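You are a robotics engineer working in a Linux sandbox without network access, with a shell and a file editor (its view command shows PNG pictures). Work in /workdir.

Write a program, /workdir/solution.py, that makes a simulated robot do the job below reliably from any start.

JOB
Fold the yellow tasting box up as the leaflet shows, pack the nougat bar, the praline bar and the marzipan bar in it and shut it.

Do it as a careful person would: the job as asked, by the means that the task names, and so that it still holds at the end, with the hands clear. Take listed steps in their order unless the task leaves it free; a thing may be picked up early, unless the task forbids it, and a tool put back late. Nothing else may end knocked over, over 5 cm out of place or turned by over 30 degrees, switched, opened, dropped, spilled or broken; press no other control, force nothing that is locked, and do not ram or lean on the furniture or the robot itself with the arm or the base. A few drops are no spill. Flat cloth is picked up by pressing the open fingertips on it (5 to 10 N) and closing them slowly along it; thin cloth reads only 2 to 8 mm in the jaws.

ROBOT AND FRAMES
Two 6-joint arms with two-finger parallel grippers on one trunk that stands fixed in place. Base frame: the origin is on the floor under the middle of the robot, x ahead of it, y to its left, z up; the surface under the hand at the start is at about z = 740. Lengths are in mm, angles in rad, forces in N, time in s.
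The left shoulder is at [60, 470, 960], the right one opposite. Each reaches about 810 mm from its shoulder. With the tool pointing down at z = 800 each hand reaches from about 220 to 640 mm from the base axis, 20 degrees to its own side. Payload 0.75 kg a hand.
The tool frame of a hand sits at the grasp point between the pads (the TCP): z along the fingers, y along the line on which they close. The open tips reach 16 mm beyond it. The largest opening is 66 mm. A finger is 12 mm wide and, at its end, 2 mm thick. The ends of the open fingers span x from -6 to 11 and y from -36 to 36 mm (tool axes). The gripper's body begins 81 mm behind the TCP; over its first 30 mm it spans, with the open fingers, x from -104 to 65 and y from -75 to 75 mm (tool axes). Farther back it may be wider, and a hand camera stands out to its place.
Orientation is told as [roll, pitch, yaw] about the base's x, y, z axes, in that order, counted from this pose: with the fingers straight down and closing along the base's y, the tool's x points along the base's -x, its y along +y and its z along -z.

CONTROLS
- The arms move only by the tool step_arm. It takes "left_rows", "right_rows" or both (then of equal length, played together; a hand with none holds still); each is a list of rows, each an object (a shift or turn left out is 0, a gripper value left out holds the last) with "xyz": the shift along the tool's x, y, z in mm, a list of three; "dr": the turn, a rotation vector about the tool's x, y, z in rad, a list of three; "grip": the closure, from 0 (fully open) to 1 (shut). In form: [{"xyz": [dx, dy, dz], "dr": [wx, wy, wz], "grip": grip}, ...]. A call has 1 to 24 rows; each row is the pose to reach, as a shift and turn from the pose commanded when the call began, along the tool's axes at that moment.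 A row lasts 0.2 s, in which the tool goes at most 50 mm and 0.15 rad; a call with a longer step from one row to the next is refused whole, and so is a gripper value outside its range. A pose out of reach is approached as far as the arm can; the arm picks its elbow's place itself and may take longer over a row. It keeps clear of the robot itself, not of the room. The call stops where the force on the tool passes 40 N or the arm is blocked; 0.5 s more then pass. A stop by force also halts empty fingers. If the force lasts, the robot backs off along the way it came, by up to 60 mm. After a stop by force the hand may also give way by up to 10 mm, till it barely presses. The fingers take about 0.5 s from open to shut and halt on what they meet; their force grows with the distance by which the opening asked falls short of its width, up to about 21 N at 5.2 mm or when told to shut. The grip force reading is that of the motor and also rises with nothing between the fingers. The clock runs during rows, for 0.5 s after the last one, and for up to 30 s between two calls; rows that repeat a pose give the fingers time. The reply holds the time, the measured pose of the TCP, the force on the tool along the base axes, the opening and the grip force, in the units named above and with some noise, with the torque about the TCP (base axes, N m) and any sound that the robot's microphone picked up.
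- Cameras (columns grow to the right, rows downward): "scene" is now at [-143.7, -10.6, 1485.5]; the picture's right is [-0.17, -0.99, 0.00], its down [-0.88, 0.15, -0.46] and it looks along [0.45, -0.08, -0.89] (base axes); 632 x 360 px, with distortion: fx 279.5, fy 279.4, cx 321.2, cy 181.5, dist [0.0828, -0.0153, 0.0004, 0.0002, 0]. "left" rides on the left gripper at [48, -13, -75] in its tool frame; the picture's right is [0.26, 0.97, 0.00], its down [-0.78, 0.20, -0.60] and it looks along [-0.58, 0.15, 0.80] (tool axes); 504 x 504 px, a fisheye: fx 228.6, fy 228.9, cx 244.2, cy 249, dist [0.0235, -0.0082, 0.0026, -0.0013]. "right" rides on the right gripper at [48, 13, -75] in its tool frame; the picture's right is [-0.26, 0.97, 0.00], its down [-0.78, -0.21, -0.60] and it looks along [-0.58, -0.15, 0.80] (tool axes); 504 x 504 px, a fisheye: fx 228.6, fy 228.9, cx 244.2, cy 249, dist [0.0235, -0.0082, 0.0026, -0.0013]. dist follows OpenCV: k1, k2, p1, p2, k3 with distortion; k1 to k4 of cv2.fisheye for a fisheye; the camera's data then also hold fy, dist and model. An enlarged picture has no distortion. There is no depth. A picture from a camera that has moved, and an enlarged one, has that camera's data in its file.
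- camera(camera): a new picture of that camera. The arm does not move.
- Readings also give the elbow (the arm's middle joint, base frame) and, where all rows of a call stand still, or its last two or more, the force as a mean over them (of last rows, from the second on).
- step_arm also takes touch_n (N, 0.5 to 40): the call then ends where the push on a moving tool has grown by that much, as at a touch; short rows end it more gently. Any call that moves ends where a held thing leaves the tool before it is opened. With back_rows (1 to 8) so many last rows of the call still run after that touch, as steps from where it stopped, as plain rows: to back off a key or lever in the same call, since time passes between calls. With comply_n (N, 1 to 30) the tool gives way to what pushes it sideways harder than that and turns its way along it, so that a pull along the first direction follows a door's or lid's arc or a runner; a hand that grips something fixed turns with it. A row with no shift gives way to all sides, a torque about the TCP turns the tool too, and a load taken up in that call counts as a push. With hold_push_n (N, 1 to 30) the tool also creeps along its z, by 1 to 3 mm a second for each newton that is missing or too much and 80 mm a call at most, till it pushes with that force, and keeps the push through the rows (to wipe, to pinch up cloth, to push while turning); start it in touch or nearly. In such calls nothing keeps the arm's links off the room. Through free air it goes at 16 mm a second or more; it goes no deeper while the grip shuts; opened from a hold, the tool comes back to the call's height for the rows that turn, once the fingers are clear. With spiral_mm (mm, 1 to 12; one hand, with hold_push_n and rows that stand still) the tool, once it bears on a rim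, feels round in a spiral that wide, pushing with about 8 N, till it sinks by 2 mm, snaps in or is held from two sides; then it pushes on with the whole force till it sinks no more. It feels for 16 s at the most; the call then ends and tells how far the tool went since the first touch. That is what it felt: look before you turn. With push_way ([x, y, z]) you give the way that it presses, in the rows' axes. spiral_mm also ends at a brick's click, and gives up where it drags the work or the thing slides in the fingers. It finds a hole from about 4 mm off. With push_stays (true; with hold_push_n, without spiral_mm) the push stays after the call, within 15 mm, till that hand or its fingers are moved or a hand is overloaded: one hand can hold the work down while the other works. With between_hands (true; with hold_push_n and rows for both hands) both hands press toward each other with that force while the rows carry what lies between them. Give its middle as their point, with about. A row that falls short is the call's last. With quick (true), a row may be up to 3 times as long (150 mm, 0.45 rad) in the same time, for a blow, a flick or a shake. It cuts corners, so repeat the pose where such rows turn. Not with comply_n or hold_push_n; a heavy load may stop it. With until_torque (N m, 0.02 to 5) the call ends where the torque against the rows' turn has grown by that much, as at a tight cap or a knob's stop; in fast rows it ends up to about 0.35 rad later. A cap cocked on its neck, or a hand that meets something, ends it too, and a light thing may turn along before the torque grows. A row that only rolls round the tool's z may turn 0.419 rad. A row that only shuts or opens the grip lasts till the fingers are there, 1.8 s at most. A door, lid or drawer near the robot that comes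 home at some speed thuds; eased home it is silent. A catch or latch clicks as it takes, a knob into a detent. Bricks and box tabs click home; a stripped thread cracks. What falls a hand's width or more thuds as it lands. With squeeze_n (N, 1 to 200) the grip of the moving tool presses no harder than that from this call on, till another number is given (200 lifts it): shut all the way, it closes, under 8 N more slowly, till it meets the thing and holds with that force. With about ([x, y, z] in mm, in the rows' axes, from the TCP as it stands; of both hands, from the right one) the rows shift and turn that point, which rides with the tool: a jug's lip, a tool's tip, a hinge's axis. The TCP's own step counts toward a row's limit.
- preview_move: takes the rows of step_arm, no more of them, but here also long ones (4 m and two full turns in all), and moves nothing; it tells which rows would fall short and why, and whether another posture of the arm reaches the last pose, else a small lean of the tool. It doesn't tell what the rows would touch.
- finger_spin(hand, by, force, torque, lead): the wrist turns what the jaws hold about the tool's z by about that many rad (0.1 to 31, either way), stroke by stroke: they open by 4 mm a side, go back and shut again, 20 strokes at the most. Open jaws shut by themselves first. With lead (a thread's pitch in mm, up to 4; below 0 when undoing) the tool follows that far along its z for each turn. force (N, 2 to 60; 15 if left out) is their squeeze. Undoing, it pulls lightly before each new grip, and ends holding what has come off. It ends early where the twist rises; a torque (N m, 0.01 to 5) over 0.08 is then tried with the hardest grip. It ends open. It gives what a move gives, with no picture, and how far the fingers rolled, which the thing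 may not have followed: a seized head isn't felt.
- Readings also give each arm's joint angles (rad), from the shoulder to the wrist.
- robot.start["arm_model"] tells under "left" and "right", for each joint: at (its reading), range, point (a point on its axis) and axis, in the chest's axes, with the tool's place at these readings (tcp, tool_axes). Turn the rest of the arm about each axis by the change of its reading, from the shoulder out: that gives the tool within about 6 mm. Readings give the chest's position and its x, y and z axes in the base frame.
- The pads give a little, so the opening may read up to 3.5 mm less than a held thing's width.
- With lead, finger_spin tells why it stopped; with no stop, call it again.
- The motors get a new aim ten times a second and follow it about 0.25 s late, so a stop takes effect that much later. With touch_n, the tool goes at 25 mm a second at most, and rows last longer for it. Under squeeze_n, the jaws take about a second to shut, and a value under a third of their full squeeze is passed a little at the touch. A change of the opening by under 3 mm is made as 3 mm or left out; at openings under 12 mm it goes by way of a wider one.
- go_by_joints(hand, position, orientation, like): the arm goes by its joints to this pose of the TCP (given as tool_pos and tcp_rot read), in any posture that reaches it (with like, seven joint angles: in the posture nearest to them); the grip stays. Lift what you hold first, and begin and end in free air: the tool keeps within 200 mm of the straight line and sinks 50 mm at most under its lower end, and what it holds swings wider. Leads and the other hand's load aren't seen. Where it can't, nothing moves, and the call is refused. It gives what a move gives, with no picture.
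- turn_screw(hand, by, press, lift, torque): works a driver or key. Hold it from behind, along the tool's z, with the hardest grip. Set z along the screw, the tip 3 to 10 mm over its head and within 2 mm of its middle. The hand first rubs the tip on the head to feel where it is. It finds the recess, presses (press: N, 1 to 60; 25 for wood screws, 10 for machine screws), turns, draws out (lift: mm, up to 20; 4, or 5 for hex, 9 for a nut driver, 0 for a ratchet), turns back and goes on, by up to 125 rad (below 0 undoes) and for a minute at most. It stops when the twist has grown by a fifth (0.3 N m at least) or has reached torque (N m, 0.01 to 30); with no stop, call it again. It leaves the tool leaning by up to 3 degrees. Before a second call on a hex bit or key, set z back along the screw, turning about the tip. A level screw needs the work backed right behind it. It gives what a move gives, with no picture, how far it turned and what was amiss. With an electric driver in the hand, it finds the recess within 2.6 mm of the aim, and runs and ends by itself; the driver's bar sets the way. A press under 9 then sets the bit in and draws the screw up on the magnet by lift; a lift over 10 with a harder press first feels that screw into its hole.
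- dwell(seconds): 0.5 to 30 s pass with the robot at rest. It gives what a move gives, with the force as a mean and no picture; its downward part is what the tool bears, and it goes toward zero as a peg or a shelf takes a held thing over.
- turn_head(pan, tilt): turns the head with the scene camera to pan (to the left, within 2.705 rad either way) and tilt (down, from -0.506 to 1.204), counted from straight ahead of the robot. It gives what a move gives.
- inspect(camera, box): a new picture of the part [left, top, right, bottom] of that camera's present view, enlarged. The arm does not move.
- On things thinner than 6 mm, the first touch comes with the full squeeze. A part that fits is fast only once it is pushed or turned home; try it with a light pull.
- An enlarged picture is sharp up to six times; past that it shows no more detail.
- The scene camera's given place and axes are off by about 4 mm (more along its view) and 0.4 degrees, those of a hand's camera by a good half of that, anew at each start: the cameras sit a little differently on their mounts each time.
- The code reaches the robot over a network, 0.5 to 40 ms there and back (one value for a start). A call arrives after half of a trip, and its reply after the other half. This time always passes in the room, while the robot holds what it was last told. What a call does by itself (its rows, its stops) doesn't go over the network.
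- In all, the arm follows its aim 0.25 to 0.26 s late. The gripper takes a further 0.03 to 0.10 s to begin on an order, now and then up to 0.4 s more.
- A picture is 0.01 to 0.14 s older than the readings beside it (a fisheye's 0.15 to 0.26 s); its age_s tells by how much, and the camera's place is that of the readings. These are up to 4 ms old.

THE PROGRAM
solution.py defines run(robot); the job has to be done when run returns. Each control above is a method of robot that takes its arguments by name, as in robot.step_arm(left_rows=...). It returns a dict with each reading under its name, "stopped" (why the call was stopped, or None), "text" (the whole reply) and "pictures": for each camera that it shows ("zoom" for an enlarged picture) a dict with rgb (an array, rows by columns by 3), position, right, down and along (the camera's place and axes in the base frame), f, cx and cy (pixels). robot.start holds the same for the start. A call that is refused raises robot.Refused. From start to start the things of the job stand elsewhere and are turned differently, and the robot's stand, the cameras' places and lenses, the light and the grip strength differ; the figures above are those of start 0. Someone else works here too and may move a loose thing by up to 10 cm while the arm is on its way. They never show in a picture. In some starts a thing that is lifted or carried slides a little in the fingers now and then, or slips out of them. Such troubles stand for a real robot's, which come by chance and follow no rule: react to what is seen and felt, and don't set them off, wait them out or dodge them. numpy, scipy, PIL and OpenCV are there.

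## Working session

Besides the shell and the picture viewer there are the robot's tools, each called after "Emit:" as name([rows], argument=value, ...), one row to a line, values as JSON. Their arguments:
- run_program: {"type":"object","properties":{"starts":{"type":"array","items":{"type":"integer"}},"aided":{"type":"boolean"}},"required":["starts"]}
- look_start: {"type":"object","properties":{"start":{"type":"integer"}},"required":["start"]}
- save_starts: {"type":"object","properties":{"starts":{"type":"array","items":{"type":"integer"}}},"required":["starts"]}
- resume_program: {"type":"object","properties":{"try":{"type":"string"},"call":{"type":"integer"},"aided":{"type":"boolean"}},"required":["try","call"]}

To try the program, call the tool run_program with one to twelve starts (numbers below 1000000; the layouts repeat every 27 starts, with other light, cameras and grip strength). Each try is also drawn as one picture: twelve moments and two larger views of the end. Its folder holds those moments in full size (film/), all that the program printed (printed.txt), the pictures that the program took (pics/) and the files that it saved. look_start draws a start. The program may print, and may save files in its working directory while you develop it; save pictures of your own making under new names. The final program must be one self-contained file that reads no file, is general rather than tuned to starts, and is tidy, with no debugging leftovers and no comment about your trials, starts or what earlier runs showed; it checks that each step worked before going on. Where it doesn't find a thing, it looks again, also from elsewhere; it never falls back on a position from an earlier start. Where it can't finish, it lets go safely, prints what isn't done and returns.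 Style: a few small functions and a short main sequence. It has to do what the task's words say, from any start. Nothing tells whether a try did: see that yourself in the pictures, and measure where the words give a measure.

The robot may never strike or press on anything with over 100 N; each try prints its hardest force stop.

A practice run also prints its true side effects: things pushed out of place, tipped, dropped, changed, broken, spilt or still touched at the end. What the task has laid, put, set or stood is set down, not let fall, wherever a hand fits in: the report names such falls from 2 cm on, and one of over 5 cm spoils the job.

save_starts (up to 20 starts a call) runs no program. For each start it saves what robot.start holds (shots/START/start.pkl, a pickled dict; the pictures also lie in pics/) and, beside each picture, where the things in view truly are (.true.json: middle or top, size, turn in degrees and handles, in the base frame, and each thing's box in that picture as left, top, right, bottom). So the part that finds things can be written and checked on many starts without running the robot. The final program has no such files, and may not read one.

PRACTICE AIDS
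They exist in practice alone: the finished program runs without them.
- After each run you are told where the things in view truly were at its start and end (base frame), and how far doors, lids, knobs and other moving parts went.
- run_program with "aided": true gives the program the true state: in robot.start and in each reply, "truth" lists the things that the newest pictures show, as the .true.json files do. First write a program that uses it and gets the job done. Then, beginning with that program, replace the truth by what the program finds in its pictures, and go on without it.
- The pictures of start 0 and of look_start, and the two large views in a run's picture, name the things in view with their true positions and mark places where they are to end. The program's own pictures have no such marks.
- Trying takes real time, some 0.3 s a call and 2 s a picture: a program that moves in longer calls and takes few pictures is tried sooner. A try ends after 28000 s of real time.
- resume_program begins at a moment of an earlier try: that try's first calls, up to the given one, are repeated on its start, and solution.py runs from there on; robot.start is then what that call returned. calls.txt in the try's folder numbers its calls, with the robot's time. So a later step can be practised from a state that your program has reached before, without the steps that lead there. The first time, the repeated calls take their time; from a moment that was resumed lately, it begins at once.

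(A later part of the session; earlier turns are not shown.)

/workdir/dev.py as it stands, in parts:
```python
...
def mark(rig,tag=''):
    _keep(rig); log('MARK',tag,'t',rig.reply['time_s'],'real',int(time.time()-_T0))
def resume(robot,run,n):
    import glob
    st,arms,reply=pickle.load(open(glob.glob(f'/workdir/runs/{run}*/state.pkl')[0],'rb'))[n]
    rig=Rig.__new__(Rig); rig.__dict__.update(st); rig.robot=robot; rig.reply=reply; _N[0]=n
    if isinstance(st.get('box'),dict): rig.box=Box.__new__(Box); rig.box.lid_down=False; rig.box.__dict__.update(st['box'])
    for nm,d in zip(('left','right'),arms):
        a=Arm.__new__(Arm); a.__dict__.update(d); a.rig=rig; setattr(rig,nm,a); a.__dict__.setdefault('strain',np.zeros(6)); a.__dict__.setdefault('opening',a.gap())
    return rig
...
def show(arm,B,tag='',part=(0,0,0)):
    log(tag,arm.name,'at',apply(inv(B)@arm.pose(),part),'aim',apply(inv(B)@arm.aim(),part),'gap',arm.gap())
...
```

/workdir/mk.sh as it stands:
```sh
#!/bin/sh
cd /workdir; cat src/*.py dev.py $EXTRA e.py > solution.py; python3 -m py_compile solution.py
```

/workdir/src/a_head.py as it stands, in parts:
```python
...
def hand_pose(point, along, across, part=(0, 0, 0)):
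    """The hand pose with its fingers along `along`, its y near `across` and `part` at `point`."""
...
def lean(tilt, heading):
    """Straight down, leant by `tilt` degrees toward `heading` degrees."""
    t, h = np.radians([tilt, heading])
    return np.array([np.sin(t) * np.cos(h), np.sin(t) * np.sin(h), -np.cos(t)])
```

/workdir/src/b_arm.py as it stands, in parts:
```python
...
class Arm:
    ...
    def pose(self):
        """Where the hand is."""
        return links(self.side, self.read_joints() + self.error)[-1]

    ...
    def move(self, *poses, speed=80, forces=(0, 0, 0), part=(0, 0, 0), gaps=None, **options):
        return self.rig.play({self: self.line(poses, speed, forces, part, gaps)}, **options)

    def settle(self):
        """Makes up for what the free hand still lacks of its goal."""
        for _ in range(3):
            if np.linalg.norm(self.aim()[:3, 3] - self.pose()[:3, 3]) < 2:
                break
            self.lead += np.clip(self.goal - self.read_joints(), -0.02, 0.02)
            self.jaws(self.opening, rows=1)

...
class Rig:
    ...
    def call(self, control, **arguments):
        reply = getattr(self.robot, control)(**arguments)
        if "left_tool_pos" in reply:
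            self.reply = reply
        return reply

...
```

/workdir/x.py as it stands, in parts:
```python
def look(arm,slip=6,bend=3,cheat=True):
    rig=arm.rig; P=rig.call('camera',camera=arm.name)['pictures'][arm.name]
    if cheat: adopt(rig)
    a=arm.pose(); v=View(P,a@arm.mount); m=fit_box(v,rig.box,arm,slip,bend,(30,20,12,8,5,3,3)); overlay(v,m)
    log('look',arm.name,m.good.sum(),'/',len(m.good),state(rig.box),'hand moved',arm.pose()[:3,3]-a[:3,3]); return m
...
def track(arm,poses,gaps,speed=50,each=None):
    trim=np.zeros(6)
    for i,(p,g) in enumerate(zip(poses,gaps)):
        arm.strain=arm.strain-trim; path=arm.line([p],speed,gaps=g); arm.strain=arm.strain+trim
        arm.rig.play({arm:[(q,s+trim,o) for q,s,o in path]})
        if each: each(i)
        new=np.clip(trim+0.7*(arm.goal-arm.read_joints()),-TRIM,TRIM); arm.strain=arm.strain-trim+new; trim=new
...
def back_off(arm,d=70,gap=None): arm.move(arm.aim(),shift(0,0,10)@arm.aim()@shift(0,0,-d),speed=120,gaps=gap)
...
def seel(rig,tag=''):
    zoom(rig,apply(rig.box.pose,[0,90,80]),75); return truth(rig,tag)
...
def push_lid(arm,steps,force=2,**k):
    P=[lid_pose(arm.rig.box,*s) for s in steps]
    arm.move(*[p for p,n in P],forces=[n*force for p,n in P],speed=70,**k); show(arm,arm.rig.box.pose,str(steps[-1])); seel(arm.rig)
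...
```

```bash
cd /workdir && cat src/c_see.py src/d_box.py dev.py
```

```text
# ---------------------------------------------------------------- pictures

def camera_pose(picture):
    m = shift(picture["position"])
    m[:3, :3] = np.column_stack([picture["right"], picture["down"], picture["along"]])
    u, _, v = np.linalg.svd(m[:3, :3])
    m[:3, :3] = u @ v
    return m


def project(picture, points):
    """The pixels of points given in the camera's frame."""
    r = np.hypot(points[..., 0], points[..., 1]) + 1e-9
    k = picture.get("dist", [0, 0, 0, 0])
    if picture.get("model") == "fisheye":
        t = np.arctan2(r, points[..., 2])
        t = t * (1 + k[0] * t ** 2 + k[1] * t ** 4 + k[2] * t ** 6 + k[3] * t ** 8)
    else:
        t = r / np.maximum(points[..., 2], 1e-3)
        t = t * (1 + k[0] * t ** 2 + k[1] * t ** 4)
    return np.stack([picture["cx"] + picture["f"] * t / r * points[..., 0],
                     picture["cy"] + picture.get("fy", picture["f"]) * t / r * points[..., 1]], -1)


def sample(image, pixels):
    pixels = pixels.astype(np.float32)
    return cv2.remap(image, pixels[..., 0], pixels[..., 1], cv2.INTER_LINEAR)


def peaks(strength, offsets, width):
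    """For each row, the offset and height of the best peak, near ones being preferred."""
    k = np.argmax(strength * np.exp(-(offsets / width) ** 2 / 2), 1).clip(1, len(offsets) - 2)
    a, b, c = (strength[np.arange(len(k)), k + i] for i in (-1, 0, 1))
    return offsets[k] + (offsets[1] - offsets[0]) / 2 * np.clip((a - c) / (a - 2 * b + c - 1e-6), -1, 1), b


def robust_step(jacobian, misses, weights, scale, prior, drift):
    """Least squares that discount outliers; `prior` holds the step to -`drift`."""
    step = np.zeros(jacobian.shape[1])
    for widen in (3, 2, 1, 1, 1):
        w = weights / (1 + ((misses - jacobian @ step) / (widen * scale)) ** 2) ** 2
        information = jacobian.T @ (jacobian * w[:, None])
        step = np.linalg.solve(information + prior, jacobian.T @ (w * misses) - prior @ drift)
    return step, w, information


FINGER = [4.7, 0.02, 1.635, 0.422, 0.084]


def finger_outline(gap):
    """Points along the fingertips' outline as the hand's camera sees it, their directions and insides."""
    w, inner, outer, flare, toe = FINGER
    edges = (((w, inner, 0), (-w, inner, 0), 0.15), ((w, outer, 0), (w + 9.7, outer + 30 * flare, -30), 0.08),
             ((-w, inner, 0), (-w - 9.7, inner + 30 * toe, -30), 0.08))
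    points, tangents, insides = [], [], []
    for side in (1, -1):
        for a, b, margin in edges:
            a, b, c = ((np.array(p) + [0, gap / 2, 0]) * [1, side, 1] for p in (a, b, (0, 3, -10)))
            for t in np.linspace(margin, 1 - margin, 12):
                points.append(a + t * (b - a))
                tangents.append(unit(b - a))
                insides.append(c)
    return np.array(points), np.array(tangents), np.array(insides)


def outward(picture, points, tangents, insides):
    """The pixels of edge points and the unit normals that point away from their insides."""
    pixels = project(picture, points)
    d = project(picture, points + 0.1 * tangents) - pixels
    normals = d[:, ::-1] * [1, -1] / (np.linalg.norm(d, axis=1, keepdims=True) + 1e-9)
    return pixels, normals * np.sign(((pixels - project(picture, insides)) * normals).sum(1, keepdims=True))


def find_mount(picture, mount, gap):
    """The camera's place on its hand, corrected by where it sees the open fingertips."""
    light = cv2.GaussianBlur(np.log(picture["rgb"].mean(2, dtype=np.float32) + 20), (0, 0), 0.7)
    points, tangents, insides = finger_outline(gap)
    for reach in (25, 20, 12, 6, 3, 2, 2):
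        view = inv(mount)
        pixels, normals = outward(picture, apply(view, points), tangents @ view[:3, :3].T, apply(view, insides))
        offsets = np.arange(-reach - 0.5, reach + 0.6, 0.5)
        profile = sample(light, pixels[:, None] + offsets[:, None] * normals[:, None])
        misses, height = peaks(profile[:, 2:] - profile[:, :-2], offsets[1:-1], reach)
        jacobian = np.stack([((project(picture, apply(view, points - 0.1 * e)) - pixels) * normals).sum(1) * 10
                             for e in np.eye(3)], 1)
        step, w, _ = robust_step(jacobian, misses, 1.0 * (height > 0.08), max(reach / 4, 0.6), np.eye(3) * 0.01, np.zeros(3))
        mount = shift(step) @ mount
    return mount, w.mean()



# ---------------------------------------------------------------- the box

# The box's frame lies on the table under the middle of the base, x to its right side and y to
# its lid. Each panel has its parent and its outline in the flat blank, counter-clockwise; the
# outline's last two corners are the ends of its crease.
CARD = 3.0
PANELS = {
    "base": (None, [(-81.5, -61.5), (81.5, -61.5), (81.5, 61.5), (-81.5, 61.5)]),
    "front wall": ("base", [(-82.5, -98.5), (82.5, -98.5), (82.5, -61.5), (-82.5, -61.5)]),
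    "wall top": ("front wall", [(-78.5, -104.8), (78.5, -104.8), (78.5, -98.5), (-78.5, -98.5)]),
    "inner wall": ("wall top", [(-75.5, -139.5), (-62.5, -139.5), (-61, -142.5), (-28.5, -142.5), (-27, -139.5),
                                (27, -139.5), (28.5, -142.5), (61, -142.5), (62.5, -139.5), (75.5, -139.5),
                                (78.5, -104.8), (-78.5, -104.8)]),
    "back wall": ("base", [(82.5, 99.7), (-82.5, 99.7), (-82.5, 61.5), (82.5, 61.5)]),
    "lid": ("back wall", [(77.5, 211.6), (-77.5, 211.6), (-77.5, 99.7), (77.5, 99.7)]),
    "lid flap": ("lid", [(60.5, 242), (-60.5, 242), (-72.5, 211.6), (72.5, 211.6)]),
    "right side": ("base", [(118.3, -58.3), (118.3, 59.3), (81.5, 59.3), (81.5, -58.3)]),
    "right front ear": ("right side", [(84, -104.8), (106, -104.8), (116, -85), (116, -58.3), (84, -58.3)]),
    "right back ear": ("right side", [(116, 84), (106.5, 103.5), (84, 103.5), (84, 59.3), (116, 59.3)]),
    "right lid wing": ("lid", [(84, 108.3), (89.5, 111.5), (97.5, 121), (105.8, 137.5), (105.8, 195), (76, 206.5), (76, 105.5)]),
}
PANELS.update({name.replace("right", "left"): (parent.replace("right", "left"),
                                               [(-x, y) for x, y in outline[-3::-1] + outline[:-3:-1]])
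               for name, (parent, outline) in PANELS.items() if "right" in name})
NAMES = list(PANELS)
SLOTS = [[(x, -56.5), (x, -52), (x + 36.5, -52), (x + 36.5, -56.5)] for x in (-63, 26.5)]


def crease(name):
    """The middle of a panel's crease in the flat blank, and the axis about which it folds up."""
    a, b = (np.array([x, y, CARD / 2]) for x, y in PANELS[name][1][-2:])
    return (a + b) / 2, unit(b - a)


def lineage(name):
    return [name] + lineage(PANELS[name][0]) if name else []


def edge_marks():
    """Points along all outlines: their places, directions, panels, and the crease each lies on, if any."""
    marks = []
    for name, outline in [(name, outline) for name, (_, outline) in PANELS.items()] + [("base", s) for s in SLOTS]:
        corners = np.column_stack([outline, np.full(len(outline), CARD / 2)])
        joined = [n for n in NAMES[1:] if name in (n, PANELS[n][0])]
        for a, b in zip(corners, np.roll(corners, -1, 0)):
            count = int(np.linalg.norm(b - a) / 4)
            for t in (np.arange(count) + 0.5) / max(count, 1):
                p = a + t * (b - a)
                on = [n for n in joined if np.linalg.norm(np.cross(p - crease(n)[0], crease(n)[1])) < 2
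                      and abs(unit(b - a) @ crease(n)[1]) > 0.99
                      and np.linalg.norm(p - crease(n)[0]) < np.linalg.norm(crease(n)[0][:2] - PANELS[n][1][-1]) + 2]
                marks.append((p, unit(b - a), NAMES.index(name), NAMES.index(on[0]) if on else 0))
    return [np.array(column) for column in zip(*marks)]


MARKS = edge_marks()
MOVES = np.array([[n in lineage(name) for n in NAMES[1:]] for name in NAMES])


class Box:
    """The box's pose and the angle of each crease in degrees, as far as they are known."""

    def __init__(self, pose):
        self.pose, self.angles = pose, dict.fromkeys(NAMES, 0.0)
        self.lid_down = False  # pressed on its lid, the box lifts its tray

    def frames(self):
        """For each panel, what takes its points from the flat blank to the robot's frame."""
        point, axis = crease("back wall")
        frames = {"base": self.pose @ spin(axis, -self.angles["back wall"] * self.lid_down, point)}
        for name in NAMES[1:]:
            point, axis = crease(name)
            frames[name] = frames[PANELS[name][0]] @ spin(axis, self.angles[name], point)
        return frames

    def visible_edges(self, eye):
        """The outline points of the faces turned to the eye: places, directions, insides, panels."""
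        flat, directions, panels, creases = MARKS
        frames = np.array(list(self.frames().values()))
        turns = frames[panels, :3, :3]
        points = np.einsum("nij,nj->ni", turns, flat) + frames[panels, :3, 3]
        facing = ((eye - points) * turns[:, :, 2]).sum(1) / np.linalg.norm(eye - points, axis=1)
        points = points + np.sign(facing)[:, None] * turns[:, :, 2] * CARD / 2
        folded = np.array(list(self.angles.values()))[creases] > 50
        seen = (np.abs(facing) > 0.12) & ((creases == 0) | (folded & (facing < 0)))
        for i, (frame, (_, outline)) in enumerate(zip(frames, PANELS.values())):
            p, e = apply(inv(frame), points) - Z * CARD / 2, apply(inv(frame), eye) - Z * CARD / 2
            t = p[:, 2] / (p[:, 2] - e[2] + 1e-9)
            hit = p[:, :2] + t[:, None] * (e[:2] - p[:, :2])
            hull = cv2.convexHull(np.float32(outline))[:, 0]
            sides = np.roll(hull, -1, 0) - hull
            inside = ((hit[:, None, 1] - hull[:, 1]) * sides[:, 0] - (hit[:, None, 0] - hull[:, 0]) * sides[:, 1]
                      > -np.linalg.norm(sides, axis=1)).all(1)
            seen &= ~(inside & (t > 0) & (t < 1) & (panels != i))
        tangents = np.einsum("nij,nj->ni", turns, directions)
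        return points[seen], tangents[seen], (points + np.cross(turns[:, :, 2], tangents))[seen], panels[seen]


class View:
    """A picture made ready for finding the edges of yellow card."""

    def __init__(self, picture, pose):
        rgb = cv2.GaussianBlur(picture["rgb"].astype(np.float32), (0, 0), 0.7)
        self.picture, self.pose = picture, pose
        self.yellow = np.clip(np.log((np.minimum(rgb[..., 0], rgb[..., 1]) + 12) / (rgb[..., 2] + 12)), 0, 1.1)
        self.light = rgb.max(2)

    def match(self, box, reach):
        """For each outline point in view, how far outside of it the card ends in the picture."""
        points, tangents, insides, panels = box.visible_edges(self.pose[:3, 3])
        view = inv(self.pose)
        local = apply(view, points)
        pixels, normals = outward(self.picture, local, tangents @ view[:3, :3].T, apply(view, insides))
        height, width = self.light.shape
        shown = (np.abs(pixels - [width / 2, height / 2]) < [width / 2 - 4, height / 2 - 4]).all(1) & (local[:, 2] > 15)
        if not shown.any():
            raise Trouble("the box is not in view")
        points, local, pixels, normals, panels = (a[shown] for a in (points, local, pixels, normals, panels))
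        offsets = np.arange(-reach - 4, reach + 4.1, 0.5)
        line = pixels[:, None] + offsets[:, None] * normals[:, None]
        yellow, light = sample(self.yellow, line), sample(self.light, line)
        hidden = (light[:, 16:] < 0.45 * light[:, :-16]) & (light[:, 16:] < 75) & (yellow[:, 16:] < 0.25)
        drop = (yellow[:, 7:-9] - yellow[:, 9:-7]) * (yellow[:, 4:-12] > 0.55) * ~hidden
        misses, strength = peaks(drop, offsets[8:-8], reach)
        slopes = np.stack([((project(self.picture, local + 0.1 * e) - pixels) * normals).sum(1) * 10
                           for e in view[:3, :3].T], 1)
        return SimpleNamespace(points=points, panels=panels, pixels=pixels, slopes=slopes, misses=misses,
                               found=strength > 0.08, covered=(yellow.max(1) < 0.3) & (light.max(1) < 75))


def fit_box(view, box, arm=None, slip=4.0, bend=3.0, reaches=(20, 12, 8, 5, 3, 3)):
    """Refines the box's pose and angles, and the errors of the arm that bears the camera.

    `slip` tells in mm how far the box may have slid, `bend` in degrees how far a crease may be off.
    """
    spread = np.r_[slip, slip, np.radians(slip / 3), np.radians(np.broadcast_to(bend, len(NAMES) - 1)), [0.015] * 6]
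    prior, total = np.diag(4 / spread ** 2), np.zeros(len(spread))
    for reach in reaches:
        m, frames = view.match(box, reach), box.frames()
        axes = [Z] + [frames[n][:3, :3] @ crease(n)[1] for n in NAMES[1:]]
        pivots = [box.pose[:3, 3]] + [apply(frames[n], crease(n)[0]) for n in NAMES[1:]]
        joints, points = joint_axes(arm.side, arm.read_joints() + arm.error) if arm else np.zeros((2, 6, 3))
        turns = (np.cross(np.r_[axes, -joints], m.points[:, None] - np.r_[pivots, points]) * m.slopes[:, None]).sum(2)
        turns[:, 1:-6] *= MOVES[m.panels] - box.lid_down * MOVES[NAMES.index("back wall")] * 1
        step, _, information = robust_step(np.c_[m.slopes[:, :2], turns], m.misses, 1.0 * m.found,
                                           max(reach / 3, 0.8), prior * max(1, reach / 4) ** 2, total)
        total += step
        box.pose = shift(*step[:2], 0) @ turn(Z * step[2], box.pose[:3, 3]) @ box.pose
        for name, change in zip(NAMES[1:], np.degrees(step[3:-6])):
            box.angles[name] += change
        if arm:
            arm.error = arm.error + step[-6:]
            view.pose = arm.pose() @ arm.mount
    m = view.match(box, 3)
    m.good = m.found & (np.abs(m.misses) < 1.5)
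    m.doubt = np.sqrt(np.diag(np.linalg.inv(information + prior)))
    return m

# ---------------------------------------------------------------- DEV ONLY
import pickle, copy, time, traceback
np.set_printoptions(precision=1,suppress=True,linewidth=200)
_L=open('log.txt','w'); _S={}; _N=[0]; _T0=time.time()
def log(*a): _L.write(f'#{_N[0]} '+' '.join(str(x) for x in a)+'\n'); _L.flush()
_call=Rig.call
def _c(self,control,**k):
    r=_call(self,control,**k); _N[0]+=1
    if 'truth' in r and r.get('pictures'): self.truth=r['truth']
    for l in r['text'].split('\n'):
        if any(w in l for w in('sound','heard','short','click','clear')): log('TXT',l)
    _keep(self)
    return r
Rig.call=_c
def _keep(rig):
    st={k:v for k,v in rig.__dict__.items() if k not in('robot','left','right','reply','truth','view')}
    if isinstance(st.get('box'),Box): st['box']=dict(st['box'].__dict__)
    _S[_N[0]]=copy.deepcopy((st,[{k:v for k,v in a.__dict__.items() if k!='rig'} for a in(rig.left,rig.right)],{k:v for k,v in rig.reply.items() if k not in('pictures','truth')}))
def mark(rig,tag=''):
    _keep(rig); log('MARK',tag,'t',rig.reply['time_s'],'real',int(time.time()-_T0))
def resume(robot,run,n):
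    import glob
    st,arms,reply=pickle.load(open(glob.glob(f'/workdir/runs/{run}*/state.pkl')[0],'rb'))[n]
    rig=Rig.__new__(Rig); rig.__dict__.update(st); rig.robot=robot; rig.reply=reply; _N[0]=n
    if isinstance(st.get('box'),dict): rig.box=Box.__new__(Box); rig.box.lid_down=False; rig.box.__dict__.update(st['box'])
    for nm,d in zip(('left','right'),arms):
        a=Arm.__new__(Arm); a.__dict__.update(d); a.rig=rig; setattr(rig,nm,a); a.__dict__.setdefault('strain',np.zeros(6)); a.__dict__.setdefault('opening',a.gap())
    return rig
def truth(rig,tag=''):
    T=getattr(rig,'truth',None) or rig.robot.start.get('truth')
    if T is None: return
    if isinstance(T,dict): T=T['things']
    o=[];A={}
    for t in T:
        n=t['name'].replace('yellow tasting box','').strip()
        if n=='': o.append(f"{t['centre'][0]:.0f},{t['centre'][1]:.0f},{t['yaw']:.0f}"+(f" tilt {t['tilt']}" if t['tilt'] else '')); A['box']=t
        elif 'now' in t:
            A[n]=t['now']
            if abs(t['now'])>1.5: o.append(f"{short(n)}={t['now']:.0f}")
    log('  TRUE',tag,' '.join(o)); return A
def show(arm,B,tag='',part=(0,0,0)):
    log(tag,arm.name,'at',apply(inv(B)@arm.pose(),part),'aim',apply(inv(B)@arm.aim(),part),'gap',arm.gap())
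def zoom(rig,p,w=70):
    if not hasattr(rig,'P'): rig.P={k:v for k,v in rig.call('camera',camera='scene')['pictures']['scene'].items() if k!='rgb'}
    P=rig.P; d=np.array(p)-P['position']; z=d@P['along']
    u,v=P['cx']+P['f']*(d@P['right'])/z, P['cy']+P['f']*(d@P['down'])/z
    return rig.call('inspect',camera='scene',box=[u-w,v-w*.57,u+w,v+w*.57])['pictures']['zoom']
def run(robot):
    try: experiment(robot)
    except Exception: log('EXC',[(f.name,f.lineno) for f in traceback.extract_tb(__import__('sys').exc_info()[2])][1:],repr(__import__('sys').exc_info()[1])[:300])
    pickle.dump(_S,open('state.pkl','wb'))

def short(n): return {'right side':'RS','left side':'LS','lid':'lid','lid flap':'flap'}.get(n) or ''.join(w[0] for w in n.split()).upper()
def state(box): return f"{box.pose[0,3]:.0f},{box.pose[1,3]:.0f},{np.degrees(np.arctan2(box.pose[1,0],box.pose[0,0])):.0f} "+' '.join(f'{short(k)}={v:.0f}' for k,v in box.angles.items() if abs(v)>3)
def overlay(view,m):
    im=view.picture['rgb'].copy()
    for p,g in zip(m.pixels,m.good): cv2.circle(im,tuple(int(round(v)) for v in p),1,(0,0,255) if g else (255,0,0),-1)
    cv2.imwrite(f'v{_N[0]:03d}.jpg',im[:,:,::-1])
def adopt(rig):
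    A=truth(rig)
    for k,v in A.items():
        if k in rig.box.angles: rig.box.angles[k]=v
```

```bash
cd /workdir && cat x.py e.py lib.py; ls; ls runs | tail -20
```

```text
def look(arm,slip=6,bend=3,cheat=True):
    rig=arm.rig; P=rig.call('camera',camera=arm.name)['pictures'][arm.name]
    if cheat: adopt(rig)
    a=arm.pose(); v=View(P,a@arm.mount); m=fit_box(v,rig.box,arm,slip,bend,(30,20,12,8,5,3,3)); overlay(v,m)
    log('look',arm.name,m.good.sum(),'/',len(m.good),state(rig.box),'hand moved',arm.pose()[:3,3]-a[:3,3]); return m
def see(rig,tag='',w=60,up=20):
    P=zoom(rig,apply(rig.box.pose,[0,20+up,20]),w); return truth(rig,tag)
def hold(arm,x,y,tilt=22,force=10,heading=None,z=2,across=-X):
    rig=arm.rig; s=arm.side
    H=lambda z:rig.box.pose@hand_pose([x,y,z],lean(tilt,90+90*s if heading is None else heading),across)
    arm.travel(H(65),gap=0,rest=1); look(arm); arm.move(H(12),H(z),speed=80); arm.move(H(z),forces=[0,0,-force]); show(arm,rig.box.pose,'hold')
def rise(arm,z=75,gap=None):
    a=arm.aim(); arm.move(a,shift(0,0,max(0,TABLE+z-a[2,3]))@a,speed=120,gaps=gap)
def fold_side(arm):
    rig=arm.rig; s=arm.side; F=[0,-33.5*s,0]; name=arm.name+' side'
    H=lambda x,z:rig.box.pose@hand_pose([s*x,0,z],lean(50,90+90*s),-X,F)
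    arm.travel(H(135,50),gap=66); arm.move(H(130,12),rest=1); look(arm)
    arm.move(H(128,1),H(110,1),forces=[0,0,-1],part=F,speed=50); show(arm,rig.box.pose,'under',F)
    an=np.radians([20,45,70,95,120,140]); R=rig.box.pose[:3,:3]
    arm.move(*[H(81.5+27*np.cos(a)+1.5*np.sin(a),1.5+27*np.sin(a)-1.5*np.cos(a)) for a in an],forces=[R@[-s*np.sin(a),0,np.cos(a)]*f for a,f in zip(an,(1,1.5,2,2,2.5,3))],part=F,rest=10)
    rig.call('dwell',seconds=15); show(arm,rig.box.pose,'over',F); see(rig,'over')
    arm.move(H(72,32),H(92,45),H(110,60)); see(rig,'free'); rig.box.angles[name]=82

def best(arm,options):
    return max(options,key=lambda poses:min(leeway(solve(arm.side,p)) for p in poses))
def fold_ear(arm,end,top=162,r=33,deep=99):
    rig=arm.rig; s=arm.side; side=arm.name+' side'; name=f"{arm.name} {'front' if end<0 else 'back'} ear"; point,axis=crease(name); a0=rig.box.angles[name]
    def H(a,flip,x=deep): return rig.box.frames()[side]@spin(axis,a,point)@hand_pose([s*x,end*(59+r-.21*(x-deep)),1.5],[-s,.21*end,0],flip*Z)
    flip=max((1,-1),key=lambda f:min(leeway(solve(s,H(a,f)))-9*(abs(solve(s,H(a,f))[5]-solve(s,H(a+20,f))[5])>1) for a in range(0,150,20)))
    arm.travel(H(a0,flip,140),gap=30,rest=1); look(arm); a0=rig.box.angles[name]
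    arm.move(H(a0,flip)); arm.jaws(0); show(arm,rig.box.frames()[name],'gripped'); rig.box.angles[side]=84
    arm.move(*[H(a,flip) for a in np.linspace(a0,top,9)[1:]],speed=100,rest=10)
    arm.move(*[H(a,flip) for a in np.linspace(top,88,5)[1:]],speed=100); arm.jaws(20); arm.move(H(88,flip,150)); rig.box.angles[name]=85; rig.box.angles[side]=82

def pry_front(arm,top=50,N=3):
    rig=arm.rig; F=[0,33.5*arm.side,0]; R=rig.box.pose[:3,:3]
    H=lambda y,z:rig.box.pose@hand_pose([10,y,z],lean(20,90),-Y*arm.side,F)
    arm.travel(H(-150,60),gap=66); arm.move(H(-150,15),rest=1); look(arm)
    arm.move(H(-146,1)); arm.move(H(-145,0),H(-139.5,0),H(-139.5,0),forces=[[0,0,-1.5],[0,0,-1.5],R@[0,N,-1]],part=F,speed=40); show(arm,rig.box.pose,'on edge',F)
    for a0,a1 in ((0,top/2),):
        an=np.radians(np.linspace(a0,a1,4)[1:])
        arm.move(*[H(-61.5-77*np.cos(a),1+77*np.sin(a)) for a in an],forces=[R@[0,N*np.cos(a)+.7*np.sin(a),-N*np.sin(a)+.7*np.cos(a)] for a in an],part=F,speed=60); show(arm,rig.box.pose,'lifted',F); see(rig)
    arm.move(H(-150,50),H(-165,30)); see(rig,'free')

def drag(arm,dx,dy):
    arm.move(shift(dx,dy,0)@arm.aim(),forces=[3*np.sign(dx),0,-12],speed=40); arm.move(arm.aim(),forces=[0,0,-18]); arm.rig.box.pose=shift(dx,dy,0)@arm.rig.box.pose
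def preview(arm,poses,gap=None):
    ms=[shift(TIP)@inv(arm.command)@m@shift(-TIP) for m in poses]
    r=arm.rig.call('preview_move',**{arm.name+'_rows':[dict(xyz=m[:3,3].tolist(),dr=rotvec(m).tolist()) for m in ms]})
    return r['text']
def raise_front(arm,tilt=33,x=15):
    rig=arm.rig; F=[0,33.5*arm.side,0]; R=rig.box.pose[:3,:3]
    H=lambda y,z:rig.box.pose@hand_pose([x,y,z],lean(tilt,90),-Y*arm.side,F)
    arm.travel(H(-148,40),gap=66); arm.move(H(-146,12),rest=1); look(arm)
    arm.move(H(-140,2),H(-125,1),H(-102,1),forces=[[0,0,0],[0,0,-1],R@[0,1.5,-1]],part=F,speed=50); show(arm,rig.box.pose,'under',F); see(rig)
    for an,rs,fs in (((10,20,35),(37,33,29),(2,2,2)),((55,75,97),(27,27,27),(2,2,2.5))):
        an=np.radians(an)
        arm.move(*[H(-61.5-r*np.cos(a)-1.5*np.sin(a),1.5+r*np.sin(a)-1.5*np.cos(a)) for a,r in zip(an,rs)],forces=[R@[0,np.sin(a)+.5*np.cos(a),np.cos(a)]*f for a,f in zip(an,fs)],part=F,speed=50,rest=3); show(arm,rig.box.pose,'up',F); see(rig)
    arm.move(H(-80,25),H(-125,20)); see(rig,'free')
def jaw_pose(rig,x,a,b,side):
    a,b=np.array(a,float),np.array(b,float); d=a-b; c=(a+b)/2
    return rig.box.pose@hand_pose([x,*c],lean(np.degrees(np.arctan2(d[1],d[0])),90),-Y*side),np.linalg.norm(d)
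def roll_front(arm,x=35):
    rig=arm.rig; R=rig.box.pose[:3,:3]
    J=lambda a,b:jaw_pose(rig,x,a,b,arm.side)
    H=lambda y,z:rig.box.pose@hand_pose([x,y,z],lean(30,90),-Y*arm.side)
    rise(arm,85); arm.travel(H(-118,90),gap=0); arm.move(H(-118,56),rest=1); look(arm)
    for steps in ([((-75,58),(-100,31),(0,.5,0)),((-41,58),(-65,30),(0,1.5,0))],[((-33,45),(-65,27),(0,1,-1)),((-34,31),(-65,24),(0,.5,-2))],[((-42,20),(-64,20),(0,0,-2))]):
        P=[J(a,b) for a,b,f in steps]
        arm.move(*[p for p,g in P],gaps=[g for p,g in P],forces=[R@f for a,b,f in steps],speed=50); show(arm,rig.box.pose,'roll'); see(rig)
    p,g=J((-53.5,18),(-63,18)); arm.move(p,p,gaps=[10,0],rest=3); show(arm,rig.box.pose,'pinch'); see(rig)
    arm.jaws(30); see(rig,'open'); rise(arm,90); arm.nudge(0,-90,0); see(rig,'free')
TRIM=np.array([0.06,0.025,0.02,0.1,0.04,0.05])
def track(arm,poses,gaps,speed=50,each=None):
    trim=np.zeros(6)
    for i,(p,g) in enumerate(zip(poses,gaps)):
        arm.strain=arm.strain-trim; path=arm.line([p],speed,gaps=g); arm.strain=arm.strain+trim
        arm.rig.play({arm:[(q,s+trim,o) for q,s,o in path]})
        if each: each(i)
        new=np.clip(trim+0.7*(arm.goal-arm.read_joints()),-TRIM,TRIM); arm.strain=arm.strain-trim+new; trim=new
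def roll_front(arm,x=35):
    rig=arm.rig; R=rig.box.pose[:3,:3]
    H=lambda y,z,g:rig.box.pose@hand_pose([x,y,z],-Z,-Y*arm.side,[0,-g/2*arm.side,0])
    rise(arm,90); arm.travel(H(-125,95,36),gap=36); arm.move(H(-125,52,36),rest=1); look(arm)
    W=[(-105,57,36),(-90,66,36),(-72,70,36),(-56,69,36),(-47,63,36),(-41,55,36),(-37.5,46,36),(-37,37,35),(-38,30,32),(-40,24,28),(-44,19,22),(-49,17,15),(-53,17,10),(-58,17,0)]
    def each(i):
        show(arm,rig.box.pose,'A',[0,-arm.gap()/2*arm.side,0])
        if i>1: see(rig)
    track(arm,[H(*w) for w in W],[w[2] for w in W],each=each)
    arm.move(arm.aim(),gaps=30,rest=2); see(rig,'open'); rise(arm,90); arm.nudge(0,-90,0); see(rig,'free')
def fold_wing(arm,y=165,r=22,top=160,wait=8):
    rig=arm.rig; s=arm.side; F=[0,-33.5*s,0]; name=arm.name+' lid wing'; R=rig.box.pose[:3,:3]
    H=lambda x,z:rig.box.pose@hand_pose([s*x,y,z],lean(50,90+90*s),-X,F)
    an=np.radians([20,45,70,95,120,140,top])
    arm.move(*[H(76+r*np.cos(a)+1.5*np.sin(a),1.5+r*np.sin(a)-1.5*np.cos(a)) for a in an],forces=[R@[-s*np.sin(a),0,np.cos(a)]*f for a,f in zip(an,(1,1.5,2,2,2.5,3,3))],part=F)
    rig.call('dwell',seconds=wait); show(arm,rig.box.pose,'over',F); see(rig,'over',up=60)
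    arm.move(H(66,28),H(85,42),H(110,60)); see(rig,'free',up=60); rig.box.angles[name]=88
def under(arm,y,x):
    rig=arm.rig; s=arm.side; F=[0,-33.5*s,0]
    H=lambda x,z:rig.box.pose@hand_pose([s*x,y,z],lean(50,90+90*s),-X,F)
    arm.travel(H(140,50),gap=66); arm.move(H(135,12),rest=1); look(arm)
    arm.move(H(128,1),H(x,1),forces=[0,0,-1],part=F,speed=50); show(arm,rig.box.pose,'under',F)
    return H
def back_off(arm,d=70,gap=None): arm.move(arm.aim(),shift(0,0,10)@arm.aim()@shift(0,0,-d),speed=120,gaps=gap)
def follow(arm,name,grip,angles,speed=100,rest=0,pull=0):
    box=arm.rig.box; old={k:box.angles[k] for k in angles}; poses=[]; fs=[]
    n=int(max(abs(angles[k]-old[k]) for k in angles)/15)+1
    for t in np.arange(1,n+1)/n:
        box.angles.update({k:old[k]+t*(angles[k]-old[k]) for k in angles}); poses.append(box.frames()[name]@grip); fs.append(box.frames()['lid'][:3,1]*pull)
    arm.move(*poses,speed=speed,rest=rest,forces=fs)
def seel(rig,tag=''):
    zoom(rig,apply(rig.box.pose,[0,90,80]),75); return truth(rig,tag)
def squeeze_flap(arm):
    rig=arm.rig; s=arm.side; Lf=rig.box.frames()['lid']
    def H(a,roll,r=20,x=50,wide=0):
        a,p=np.radians([a,roll]); u=np.array([0,np.sin(p),np.cos(p)]); v=np.array([0,-np.cos(p),np.sin(p)])
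        Bc=np.array([s*x,211.6+r*np.cos(a)+1.5*np.sin(a),1.5+r*np.sin(a)-1.5*np.cos(a)])-9.3*v; g=(Bc[2]+14*np.sin(p))/np.cos(p)
        return Lf@hand_pose(Bc-u*g/2,-s*X,-s*u),g+wide
    p,g=H(65,30,x=130,wide=20); arm.move(p,gaps=g,rest=1); look(arm,8,6); Lf=rig.box.frames()['lid']; a0=rig.box.angles['lid flap']
    for steps in ([H(a0-12,30,wide=16)],[H(a0,30),H(110,30)],[H(140,20,22)],[H(165,10,25)]):
        arm.move(*[p for p,g in steps],gaps=[g for p,g in steps],speed=60,rest=2); show(arm,Lf,'sq'); seel(rig)
    rig.call('dwell',seconds=5); p,g=H(100,15,wide=16); arm.move(p,gaps=g); arm.move(H(100,15,x=140,wide=16)[0]); seel(rig,'free')

def bend_wing(arm,top=110):
    rig=arm.rig; s=arm.side; box=rig.box; name=arm.name+' lid wing'
    grip=hand_pose([s*95,178,1.5],[-s,-.7,0],s*Z)
    arm.travel(box.frames()[name]@shift(0,0,25)@grip@shift(0,0,-70),gap=44,rest=1); look(arm,8,6)
    arm.move(box.frames()[name]@grip@shift(0,0,-45),box.frames()[name]@grip); arm.jaws(0); show(arm,box.frames()[name],'pinch'); seel(rig,'pinched')
    follow(arm,name,grip,{name:top},rest=10); seel(rig,'twisted')
    follow(arm,name,grip,{name:60}); arm.jaws(25); arm.move(arm.aim()@shift(0,0,-45)); seel(rig,'free')
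def squeeze_wing(arm,top=155):
    rig=arm.rig; s=arm.side; box=rig.box; name=arm.name+' lid wing'
    def H(x,g,z=0): return box.frames()['lid']@hand_pose([s*x,165,g/2+z],[-s,-.3,0],s*Z)
    arm.travel(H(150,30,15),gap=30,rest=1); look(arm,8,6)
    for steps in ([(115,30,-10),(90,28,-8)],[(76,24,-1)],[(62,21,0)],[(50,17,0),(42,13,0)]):
        arm.move(*[H(*p) for p in steps],gaps=[p[1] for p in steps],speed=60,rest=2); show(arm,box.frames()['lid'],'sq'); seel(rig)
    rig.call('dwell',seconds=5); arm.move(H(60,26,-2),H(130,30,-4),gaps=[26,30]); seel(rig,'free')
def grab_side(arm,y=0,tilt=25):
    rig=arm.rig; s=arm.side; grip=hand_pose([s*81.5,y,7],lean(tilt,90),-X)
    arm.travel(rig.box.pose@grip@shift(0,0,-70),gap=36,rest=1); look(arm)
    arm.move(rig.box.pose@grip,speed=60); arm.jaws(0); show(arm,rig.box.pose,'side'); return grip

def hold2(arm,x=0,y=8,force=18):
    rig=arm.rig; s=arm.side
    H=lambda z:rig.box.pose@hand_pose([x,y,z],lean(35,90+12*s),np.cross(Z,lean(35,90+12*s)))
    arm.travel(H(80),gap=64); arm.move(H(30),H(2),speed=60); arm.move(H(2),forces=[0,0,-force],rest=1); show(arm,rig.box.pose,'hold'); look(arm,12,8)

def squeeze_flap(arm):
    rig=arm.rig; s=arm.side
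    def H(y,z,roll,x=48):
        p=np.radians(roll); return rig.box.frames()['lid']@hand_pose([s*x,y,z],-s*X,-s*np.array([0,np.sin(p),np.cos(p)]))
    arm.move(H(230,25,30,130),gaps=40,rest=1); look(arm,8,6); arm.move(H(230,2,30,120),H(228,2,30)); D=-rig.box.frames()['lid'][:3,1]
    for steps in ([(207,4,30,26,3)],[(195,5,20,22,5)],[(182,7,8,20,5)],[(180,3,5,12,2)],[(180,3,5,0,1)]):
        arm.move(*[H(*p[:3]) for p in steps],gaps=[p[3] for p in steps],forces=[D*p[4] for p in steps],speed=60,rest=2); show(arm,rig.box.frames()['lid'],'sq'); seel(rig)
    rig.call('dwell',seconds=3); arm.move(H(195,8,10),gaps=36); arm.move(H(205,8,10,130)); seel(rig,'free')
def squeeze_wings(rig):
    box=rig.box; arms=(rig.left,rig.right)
    def H(arm,x,g,z=0): return box.frames()['lid']@hand_pose([arm.side*x,165,g/2+z],[-arm.side,-.3,0],arm.side*Z)
    for arm in arms: arm.travel(H(arm,150,30,35),gap=30,rest=1); look(arm,8,6); arm.frame=box.frames()['lid']; arm.move(H(arm,130,30,-6))
    def H(arm,x,g,z=0): return arm.frame@hand_pose([arm.side*x,165,g/2+z],[-arm.side,-.3,0],arm.side*Z)
    def both(steps,**k): rig.play({a:a.line([H(a,*p[:3]) for p in steps],60,gaps=[p[1] for p in steps],forces=[-a.side*a.frame[:3,0]*p[3] for p in steps]) for a in arms},**k)
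    for steps in ([(90,28,-5,0)],[(76,24,-1,2)],[(62,21,0,4)],[(48,19,0,5)],[(42,13,0,2)]):
        both(steps,rest=2); [show(a,a.frame,'sq') for a in arms]; seel(rig)
    rig.call('dwell',seconds=4); both([(60,26,-2,0),(130,30,-4,0)]); seel(rig,'free')

def finger(arm,name,tilt=50,along=0):
    """pose maker: lower finger at distance d from the crease, height z"""
    c,axis=crease(name); o=np.cross(Z,axis); box=arm.rig.box; t=np.radians(tilt)
    def H(d,z,f): return box.pose@hand_pose(c*[1,1,0]+along*axis+d*o+z*Z,-np.sin(t)*o-np.cos(t)*Z,f*o,[0,33.5*f,0])
    f=max((1,-1),key=lambda f:leeway(solve(arm.side,H(20,20,f)))-.2*abs(solve(arm.side,H(20,20,f))[5]))
    return (lambda d,z:H(d,z,f)),[0,33.5*f,0],o
def get_under(arm,name,d,along=0,start=55):
    H,F,o=finger(arm,name,along=along)
    arm.travel(H(start,50),gap=66); arm.move(H(start-3,12),rest=1); look(arm)
    arm.move(H(start-5,3),H(d,3),speed=50); arm.settle(); arm.move(H(d,1),forces=[0,0,-1],part=F); show(arm,arm.rig.box.pose,'under',F)
def sweep(arm,name,r,top,along=0,wait=6):
    rig=arm.rig; H,F,o=finger(arm,name,along=along); look(arm,10); R=rig.box.pose[:3,:3]
    show(arm,rig.box.pose,'start',F); an=np.radians(np.linspace(35,top,7))
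    arm.move(*[H(r*np.cos(a)+1.5*np.sin(a),1.5+r*np.sin(a)-1.5*np.cos(a)) for a in an],forces=[R@(-o*np.sin(a)+Z*np.cos(a))*(1+a) for a in an],part=F)
    rig.call('dwell',seconds=wait); show(arm,rig.box.pose,'over',F); seel(rig,'over')
    arm.move(H(-10,28),H(10,42),H(40,60)); seel(rig,'free')

def finger(arm,name,tilt=50,along=0):
    c,axis=crease(name); o=np.cross(Z,axis); box=arm.rig.box; t=np.radians(tilt)
    def H(d,z,f,g=66): return box.pose@hand_pose(c*[1,1,0]+along*axis+d*o+z*Z,-np.sin(t)*o-np.cos(t)*Z,f*o,[0,(g/2+.5)*f,0])
    f=max((1,-1),key=lambda f:leeway(solve(arm.side,H(20,20,f)))-.2*abs(solve(arm.side,H(20,20,f))[5]))
    return (lambda d,z,g=66:H(d,z,f,g)),[0,33.5*f,0],o
def sweep(arm,name,r,top,along=0,wait=6,g=24,k=1):
    rig=arm.rig; H,F,o=finger(arm,name,along=along); look(arm,10); R=rig.box.pose[:3,:3]
    show(arm,rig.box.pose,'start',F); F=np.array(F)*(g+1)/67
    P=lambda a:H(r*np.cos(a)+1.5*np.sin(a),1.5+r*np.sin(a)-1.5*np.cos(a),g)
    arm.move(H(r,3,g),gaps=g,rest=2); show(arm,rig.box.pose,'narrow',F)
    for an in (np.radians([30,55]),np.radians([80,105]),np.radians([(105+top)/2,top])):
        arm.move(*[P(a) for a in an],forces=[R@(-o*np.sin(a)+Z*np.cos(a))*(1.5+a)*k for a in an],part=F,speed=60); show(arm,rig.box.pose,'sw',F); seel(rig)
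    rig.call('dwell',seconds=wait)
    arm.move(H(-10,28,g),H(10,42,g),H(40,60,g)); seel(rig,'free')
def hold_top(arm,force=14):
    rig=arm.rig; H=lambda y,z:rig.box.pose@hand_pose([0,y,z],lean(62,90),-Y)
    arm.travel(H(-75,85),gap=0,rest=1); look(arm); arm.move(H(-46,52),H(-46,42)); arm.move(H(-46,42),forces=[0,0,-force]); show(arm,rig.box.pose,'top')
def lid_pose(box,bw,lid,s=85,off=0,tilt=50):
    b=Box(box.pose); b.angles.update({'back wall':bw,'lid':lid}); f=b.frames()['lid']
    return hand_pose(apply(f,[0,99.7+s,-off]),box.pose[:3,:3]@lean(tilt,-90),box.pose[:3,:3]@X),f[:3,2]
def push_lid(arm,steps,force=2,**k):
    P=[lid_pose(arm.rig.box,*s) for s in steps]
    arm.move(*[p for p,n in P],forces=[n*force for p,n in P],speed=70,**k); show(arm,arm.rig.box.pose,str(steps[-1])); seel(arm.rig)
def block(arm):
    rig=arm.rig; H=lambda y,z:rig.box.pose@hand_pose([0,y,z],lean(45,90),-X)
    arm.travel(H(-110,70),gap=66,rest=1); look(arm,8); arm.move(H(-80,12),H(-66,12)); arm.settle(); show(arm,rig.box.pose,'block')
def sweep(arm,name,r,top,along=0,wait=6,g=24,k=1):
    rig=arm.rig; H,F,o=finger(arm,name,along=along); look(arm,10); R=rig.box.pose[:3,:3]; c=crease(name)[0]
    F=np.array(F)*(g+1)/67
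    P=lambda a:H(r*np.cos(a)+1.5*np.sin(a),1.5+r*np.sin(a)-1.5*np.cos(a),g)
    def go(an): arm.move(*[P(a) for a in an],forces=[R@(-o*np.sin(a)+Z*np.cos(a))*(1.5+a)*k for a in an],part=F,speed=60)
    def now():
        p=apply(inv(rig.box.pose)@arm.pose(),F)-c; return np.degrees(np.arctan2(p[2],p@o)+1.5/np.hypot(p[2],p@o))
    arm.move(H(r,3,g),gaps=g,rest=2); a=min(95,top-25); go(np.radians(np.linspace(30,a,4)))
    for _ in range(6):
        log('sweep',a,now())
        if now()>top-3: break
        a+=0.7*(top-now()); go(np.radians([a]))
    rig.call('dwell',seconds=wait); seel(rig,'over')
    arm.move(H(-2,28,g),H(10,42,g),H(40,60,g)); seel(rig,'free')
def hold_top(arm,force=14,y=-46):
    rig=arm.rig; H=lambda y,z:rig.box.pose@hand_pose([0,y,z],lean(62,90),-Y); R=rig.box.pose[:3,:3]
    arm.travel(H(-75,85),gap=0,rest=1); look(arm); arm.move(H(y,52),H(y,42)); arm.settle(); arm.move(H(y,42),forces=R@[0,4,-force]); show(arm,rig.box.pose,'top')
def turn_p2(rig,B1):
    L,R,box=rig.left,rig.right,rig.box
    L.travel(box.pose@hand_pose([-260,100,120],lean(35,0),-X)); G=hand_pose([0,-58,17],-Z,-Y)
    R.travel(box.pose@shift(0,0,70)@G,gap=36,rest=1); look(R); R.move(box.pose@G); R.jaws(0,squeeze_n=8); R.jaws(0)
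    B0=box.pose; R.move(*[between(B0,B1,t)@shift(0,0,1)@G for t in(.25,.5,.75,1)],speed=70); box.pose=B1; R.jaws(30,squeeze_n=200); rise(R,90); seel(rig,'turned'); mark(rig)
def sweep(arm,name,top,along=0,wait=4,g=24,r=24):
    rig=arm.rig; H,F,o=finger(arm,name,along=along); R=rig.box.pose[:3,:3]; c=crease(name)[0]
    F=np.array(F)*(g+1)/67
    P=lambda a:H(r*np.cos(a)+1.5*np.sin(a),1.5+r*np.sin(a)-1.5*np.cos(a),g)
    def now():
        p=apply(inv(rig.box.pose)@arm.pose(),F)-c; return np.array([p@o,p[2],np.degrees(np.arctan2(p[2],p@o)+1.5/np.hypot(p[2],p@o))])
    arm.move(H(20,3,g),gaps=g,rest=2); arm.move(H(20,15,g),forces=[0,0,4],part=F); log('lifted',now())
    an=np.radians(np.r_[np.arange(55,top-8,15),top,top])
    track(arm,[P(a) for a in an],[g]*len(an),each=lambda i:log('  ',round(np.degrees(an[i])),now()))
    rig.call('dwell',seconds=wait); seel(rig,'over')
    arm.move(H(0,30,g),H(15,42,g),H(40,60,g)); seel(rig,'free')
def experiment(robot):
    rig=resume(robot,'059',361); L,R=rig.left,rig.right; box=rig.box; Rm=box.pose[:3,:3]
    push_lid(L,[(90,65,65),(90,65,45)],3); back_off(R,45); seel(rig,'holder off')
    T=lambda y,z:box.pose@hand_pose([0,y,z],lean(20,90),X)
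    log([solve(1,box.pose@hand_pose([0,-60,43],lean(20,90),a)) for a in (X,-X)])
    R.travel(T(-100,50),gap=30); R.move(T(-90,44)); R.settle(); show(R,box.pose); seel(rig); mark(rig)
    for y in (-72,-62,-54): R.move(T(y,44),forces=Rm@[0,1,0],speed=50); show(R,box.pose); seel(rig); mark(rig)
    for a in (74,82): push_lid(L,[(90,a,45)],4); show(R,box.pose); mark(rig)
    R.move(T(-90,55)); push_lid(L,[(90,90,45)],10,rest=10); mark(rig); push_lid(L,[(90,90,45,60)],0); rig.call('dwell',seconds=20); seel(rig); mark(rig)
import glob,json,pickle,sys,copy,time
for _f in sorted(glob.glob('/workdir/src/*.py')): exec(compile(open(_f).read(),_f,'exec'))
np.set_printoptions(precision=1,suppress=True,linewidth=200)
def load(f):
    P=json.load(open(f+'.json')); P['rgb']=cv2.imread(f+'.png')[:,:,::-1].copy(); return P
def draw(view,m,s=1):
    im=cv2.resize(view.picture['rgb'],None,fx=s,fy=s)
    for p,g in zip(m.pixels,m.good): cv2.circle(im,tuple(int(round(v)) for v in (p+.5)*s-.5),1,(0,0,255) if g else (255,0,0),-1)
    return im
def save(ims,cols=2,name='m.png'):
    h=max(i.shape[0] for i in ims); w=max(i.shape[1] for i in ims)
    ims=[np.pad(i,((0,h-i.shape[0]),(0,w-i.shape[1]),(0,0))) for i in ims]; ims+=[ims[0]*0]*(-len(ims)%cols)
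    cv2.imwrite(name,np.vstack([np.hstack(ims[i:i+cols]) for i in range(0,len(ims),cols)])[:,:,::-1])
def ang(box): return {k:round(v,1) for k,v in box.angles.items() if abs(v)>1.5}
def where(m): return np.array([m[0,3],m[1,3],np.degrees(np.arctan2(m[1,0],m[0,0]))])
class FakeRig:
    def __init__(s,run,n):
        st,arms,s.reply=pickle.load(open(glob.glob(f'/workdir/runs/{run}*/state.pkl')[0],'rb'))[n]
        s.__dict__.update(st)
        if isinstance(st.get('box'),dict): s.box=Box.__new__(Box); s.box.lid_down=False; s.box.__dict__.update(st['box'])
        for nm,d in zip(('left','right'),arms):
            a=Arm.__new__(Arm); a.__dict__.update(d); a.rig=s; setattr(s,nm,a)
__pycache__
an.py
an2.py
cal.pkl
dev.py
e.py
last.sh
lib.py
lib0.py
m.png
m2.png
mk.sh
mont.py
pics
rect.py
rect_raw.png
runs
shots
show.py
solution.py
src
src_old1
start0
stiff.py
t.py
tmpvis.py
top.py
vis0.py
x.py
041_start9
042_start9
043_start9
044_start9
045_start9
046_start9
047_start9
048_start9
049_start9
050_start9
051_start9
052_start9
053_start9
054_start9
055_start9
056_start9
057_start9
058_start9
059_start9
060_start9
```

View /workdir/m.png

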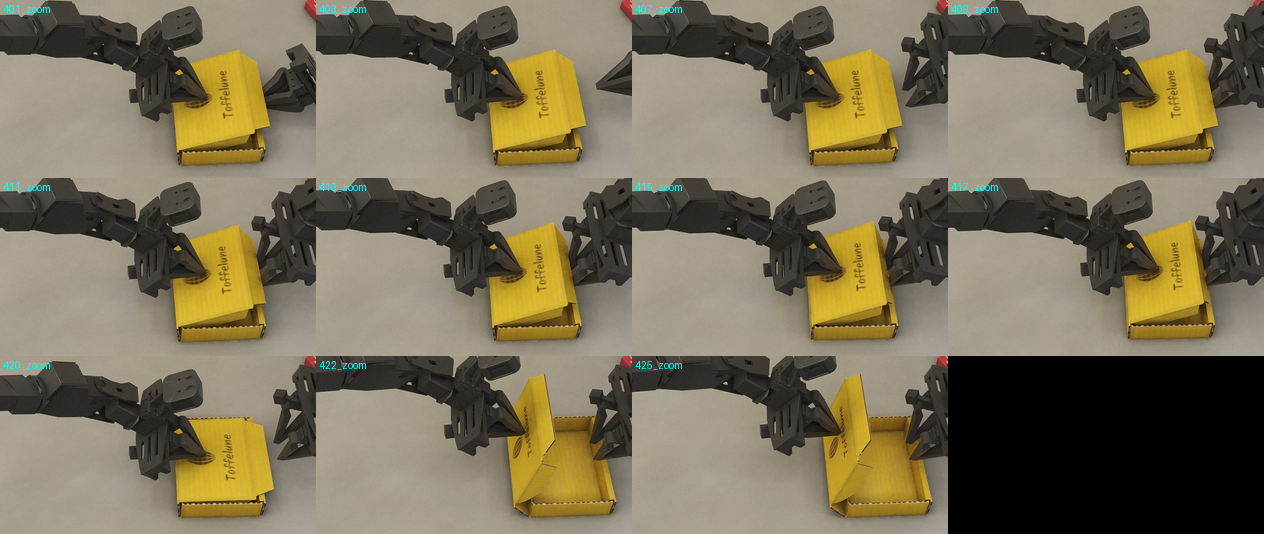

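```bash
cd /workdir
cat > e.py <<'E'
def experiment(robot):
    rig=resume(robot,'059',361); L,R=rig.left,rig.right; box=rig.box; Rm=box.pose[:3,:3]
    push_lid(L,[(90,65,65)],3); back_off(R,40); push_lid(L,[(90,68,65)],3); mark(rig,'holder off')
    T=lambda y,z,t=22:box.pose@hand_pose([0,y,z],lean(t,90),-Y,[0,-1.7,0])
    R.move(T(-92,50,40),T(-85,44)); R.settle(); show(R,box.pose); look(R); R.move(T(-82,44)); R.settle(); seel(rig); mark(rig)
    def each(i): show(R,box.pose); seel(rig); mark(rig)
    track(R,[T(-66,44),T(-56,44),T(-48,44),T(-48,44),T(-49,36)],[0]*5,each=each)
    for a,f in ((76,5),(84,7)): push_lid(L,[(90,a,65)],f); show(R,box.pose); mark(rig)
    R.move(T(-58,52),T(-90,70)); seel(rig,'right off'); push_lid(L,[(90,92,65)],10,rest=10); mark(rig); push_lid(L,[(90,90,65,60)],0); rig.call('dwell',seconds=20); seel(rig); mark(rig)
E
EXTRA="x.py" ./mk.sh
```

```text
(no output)
```

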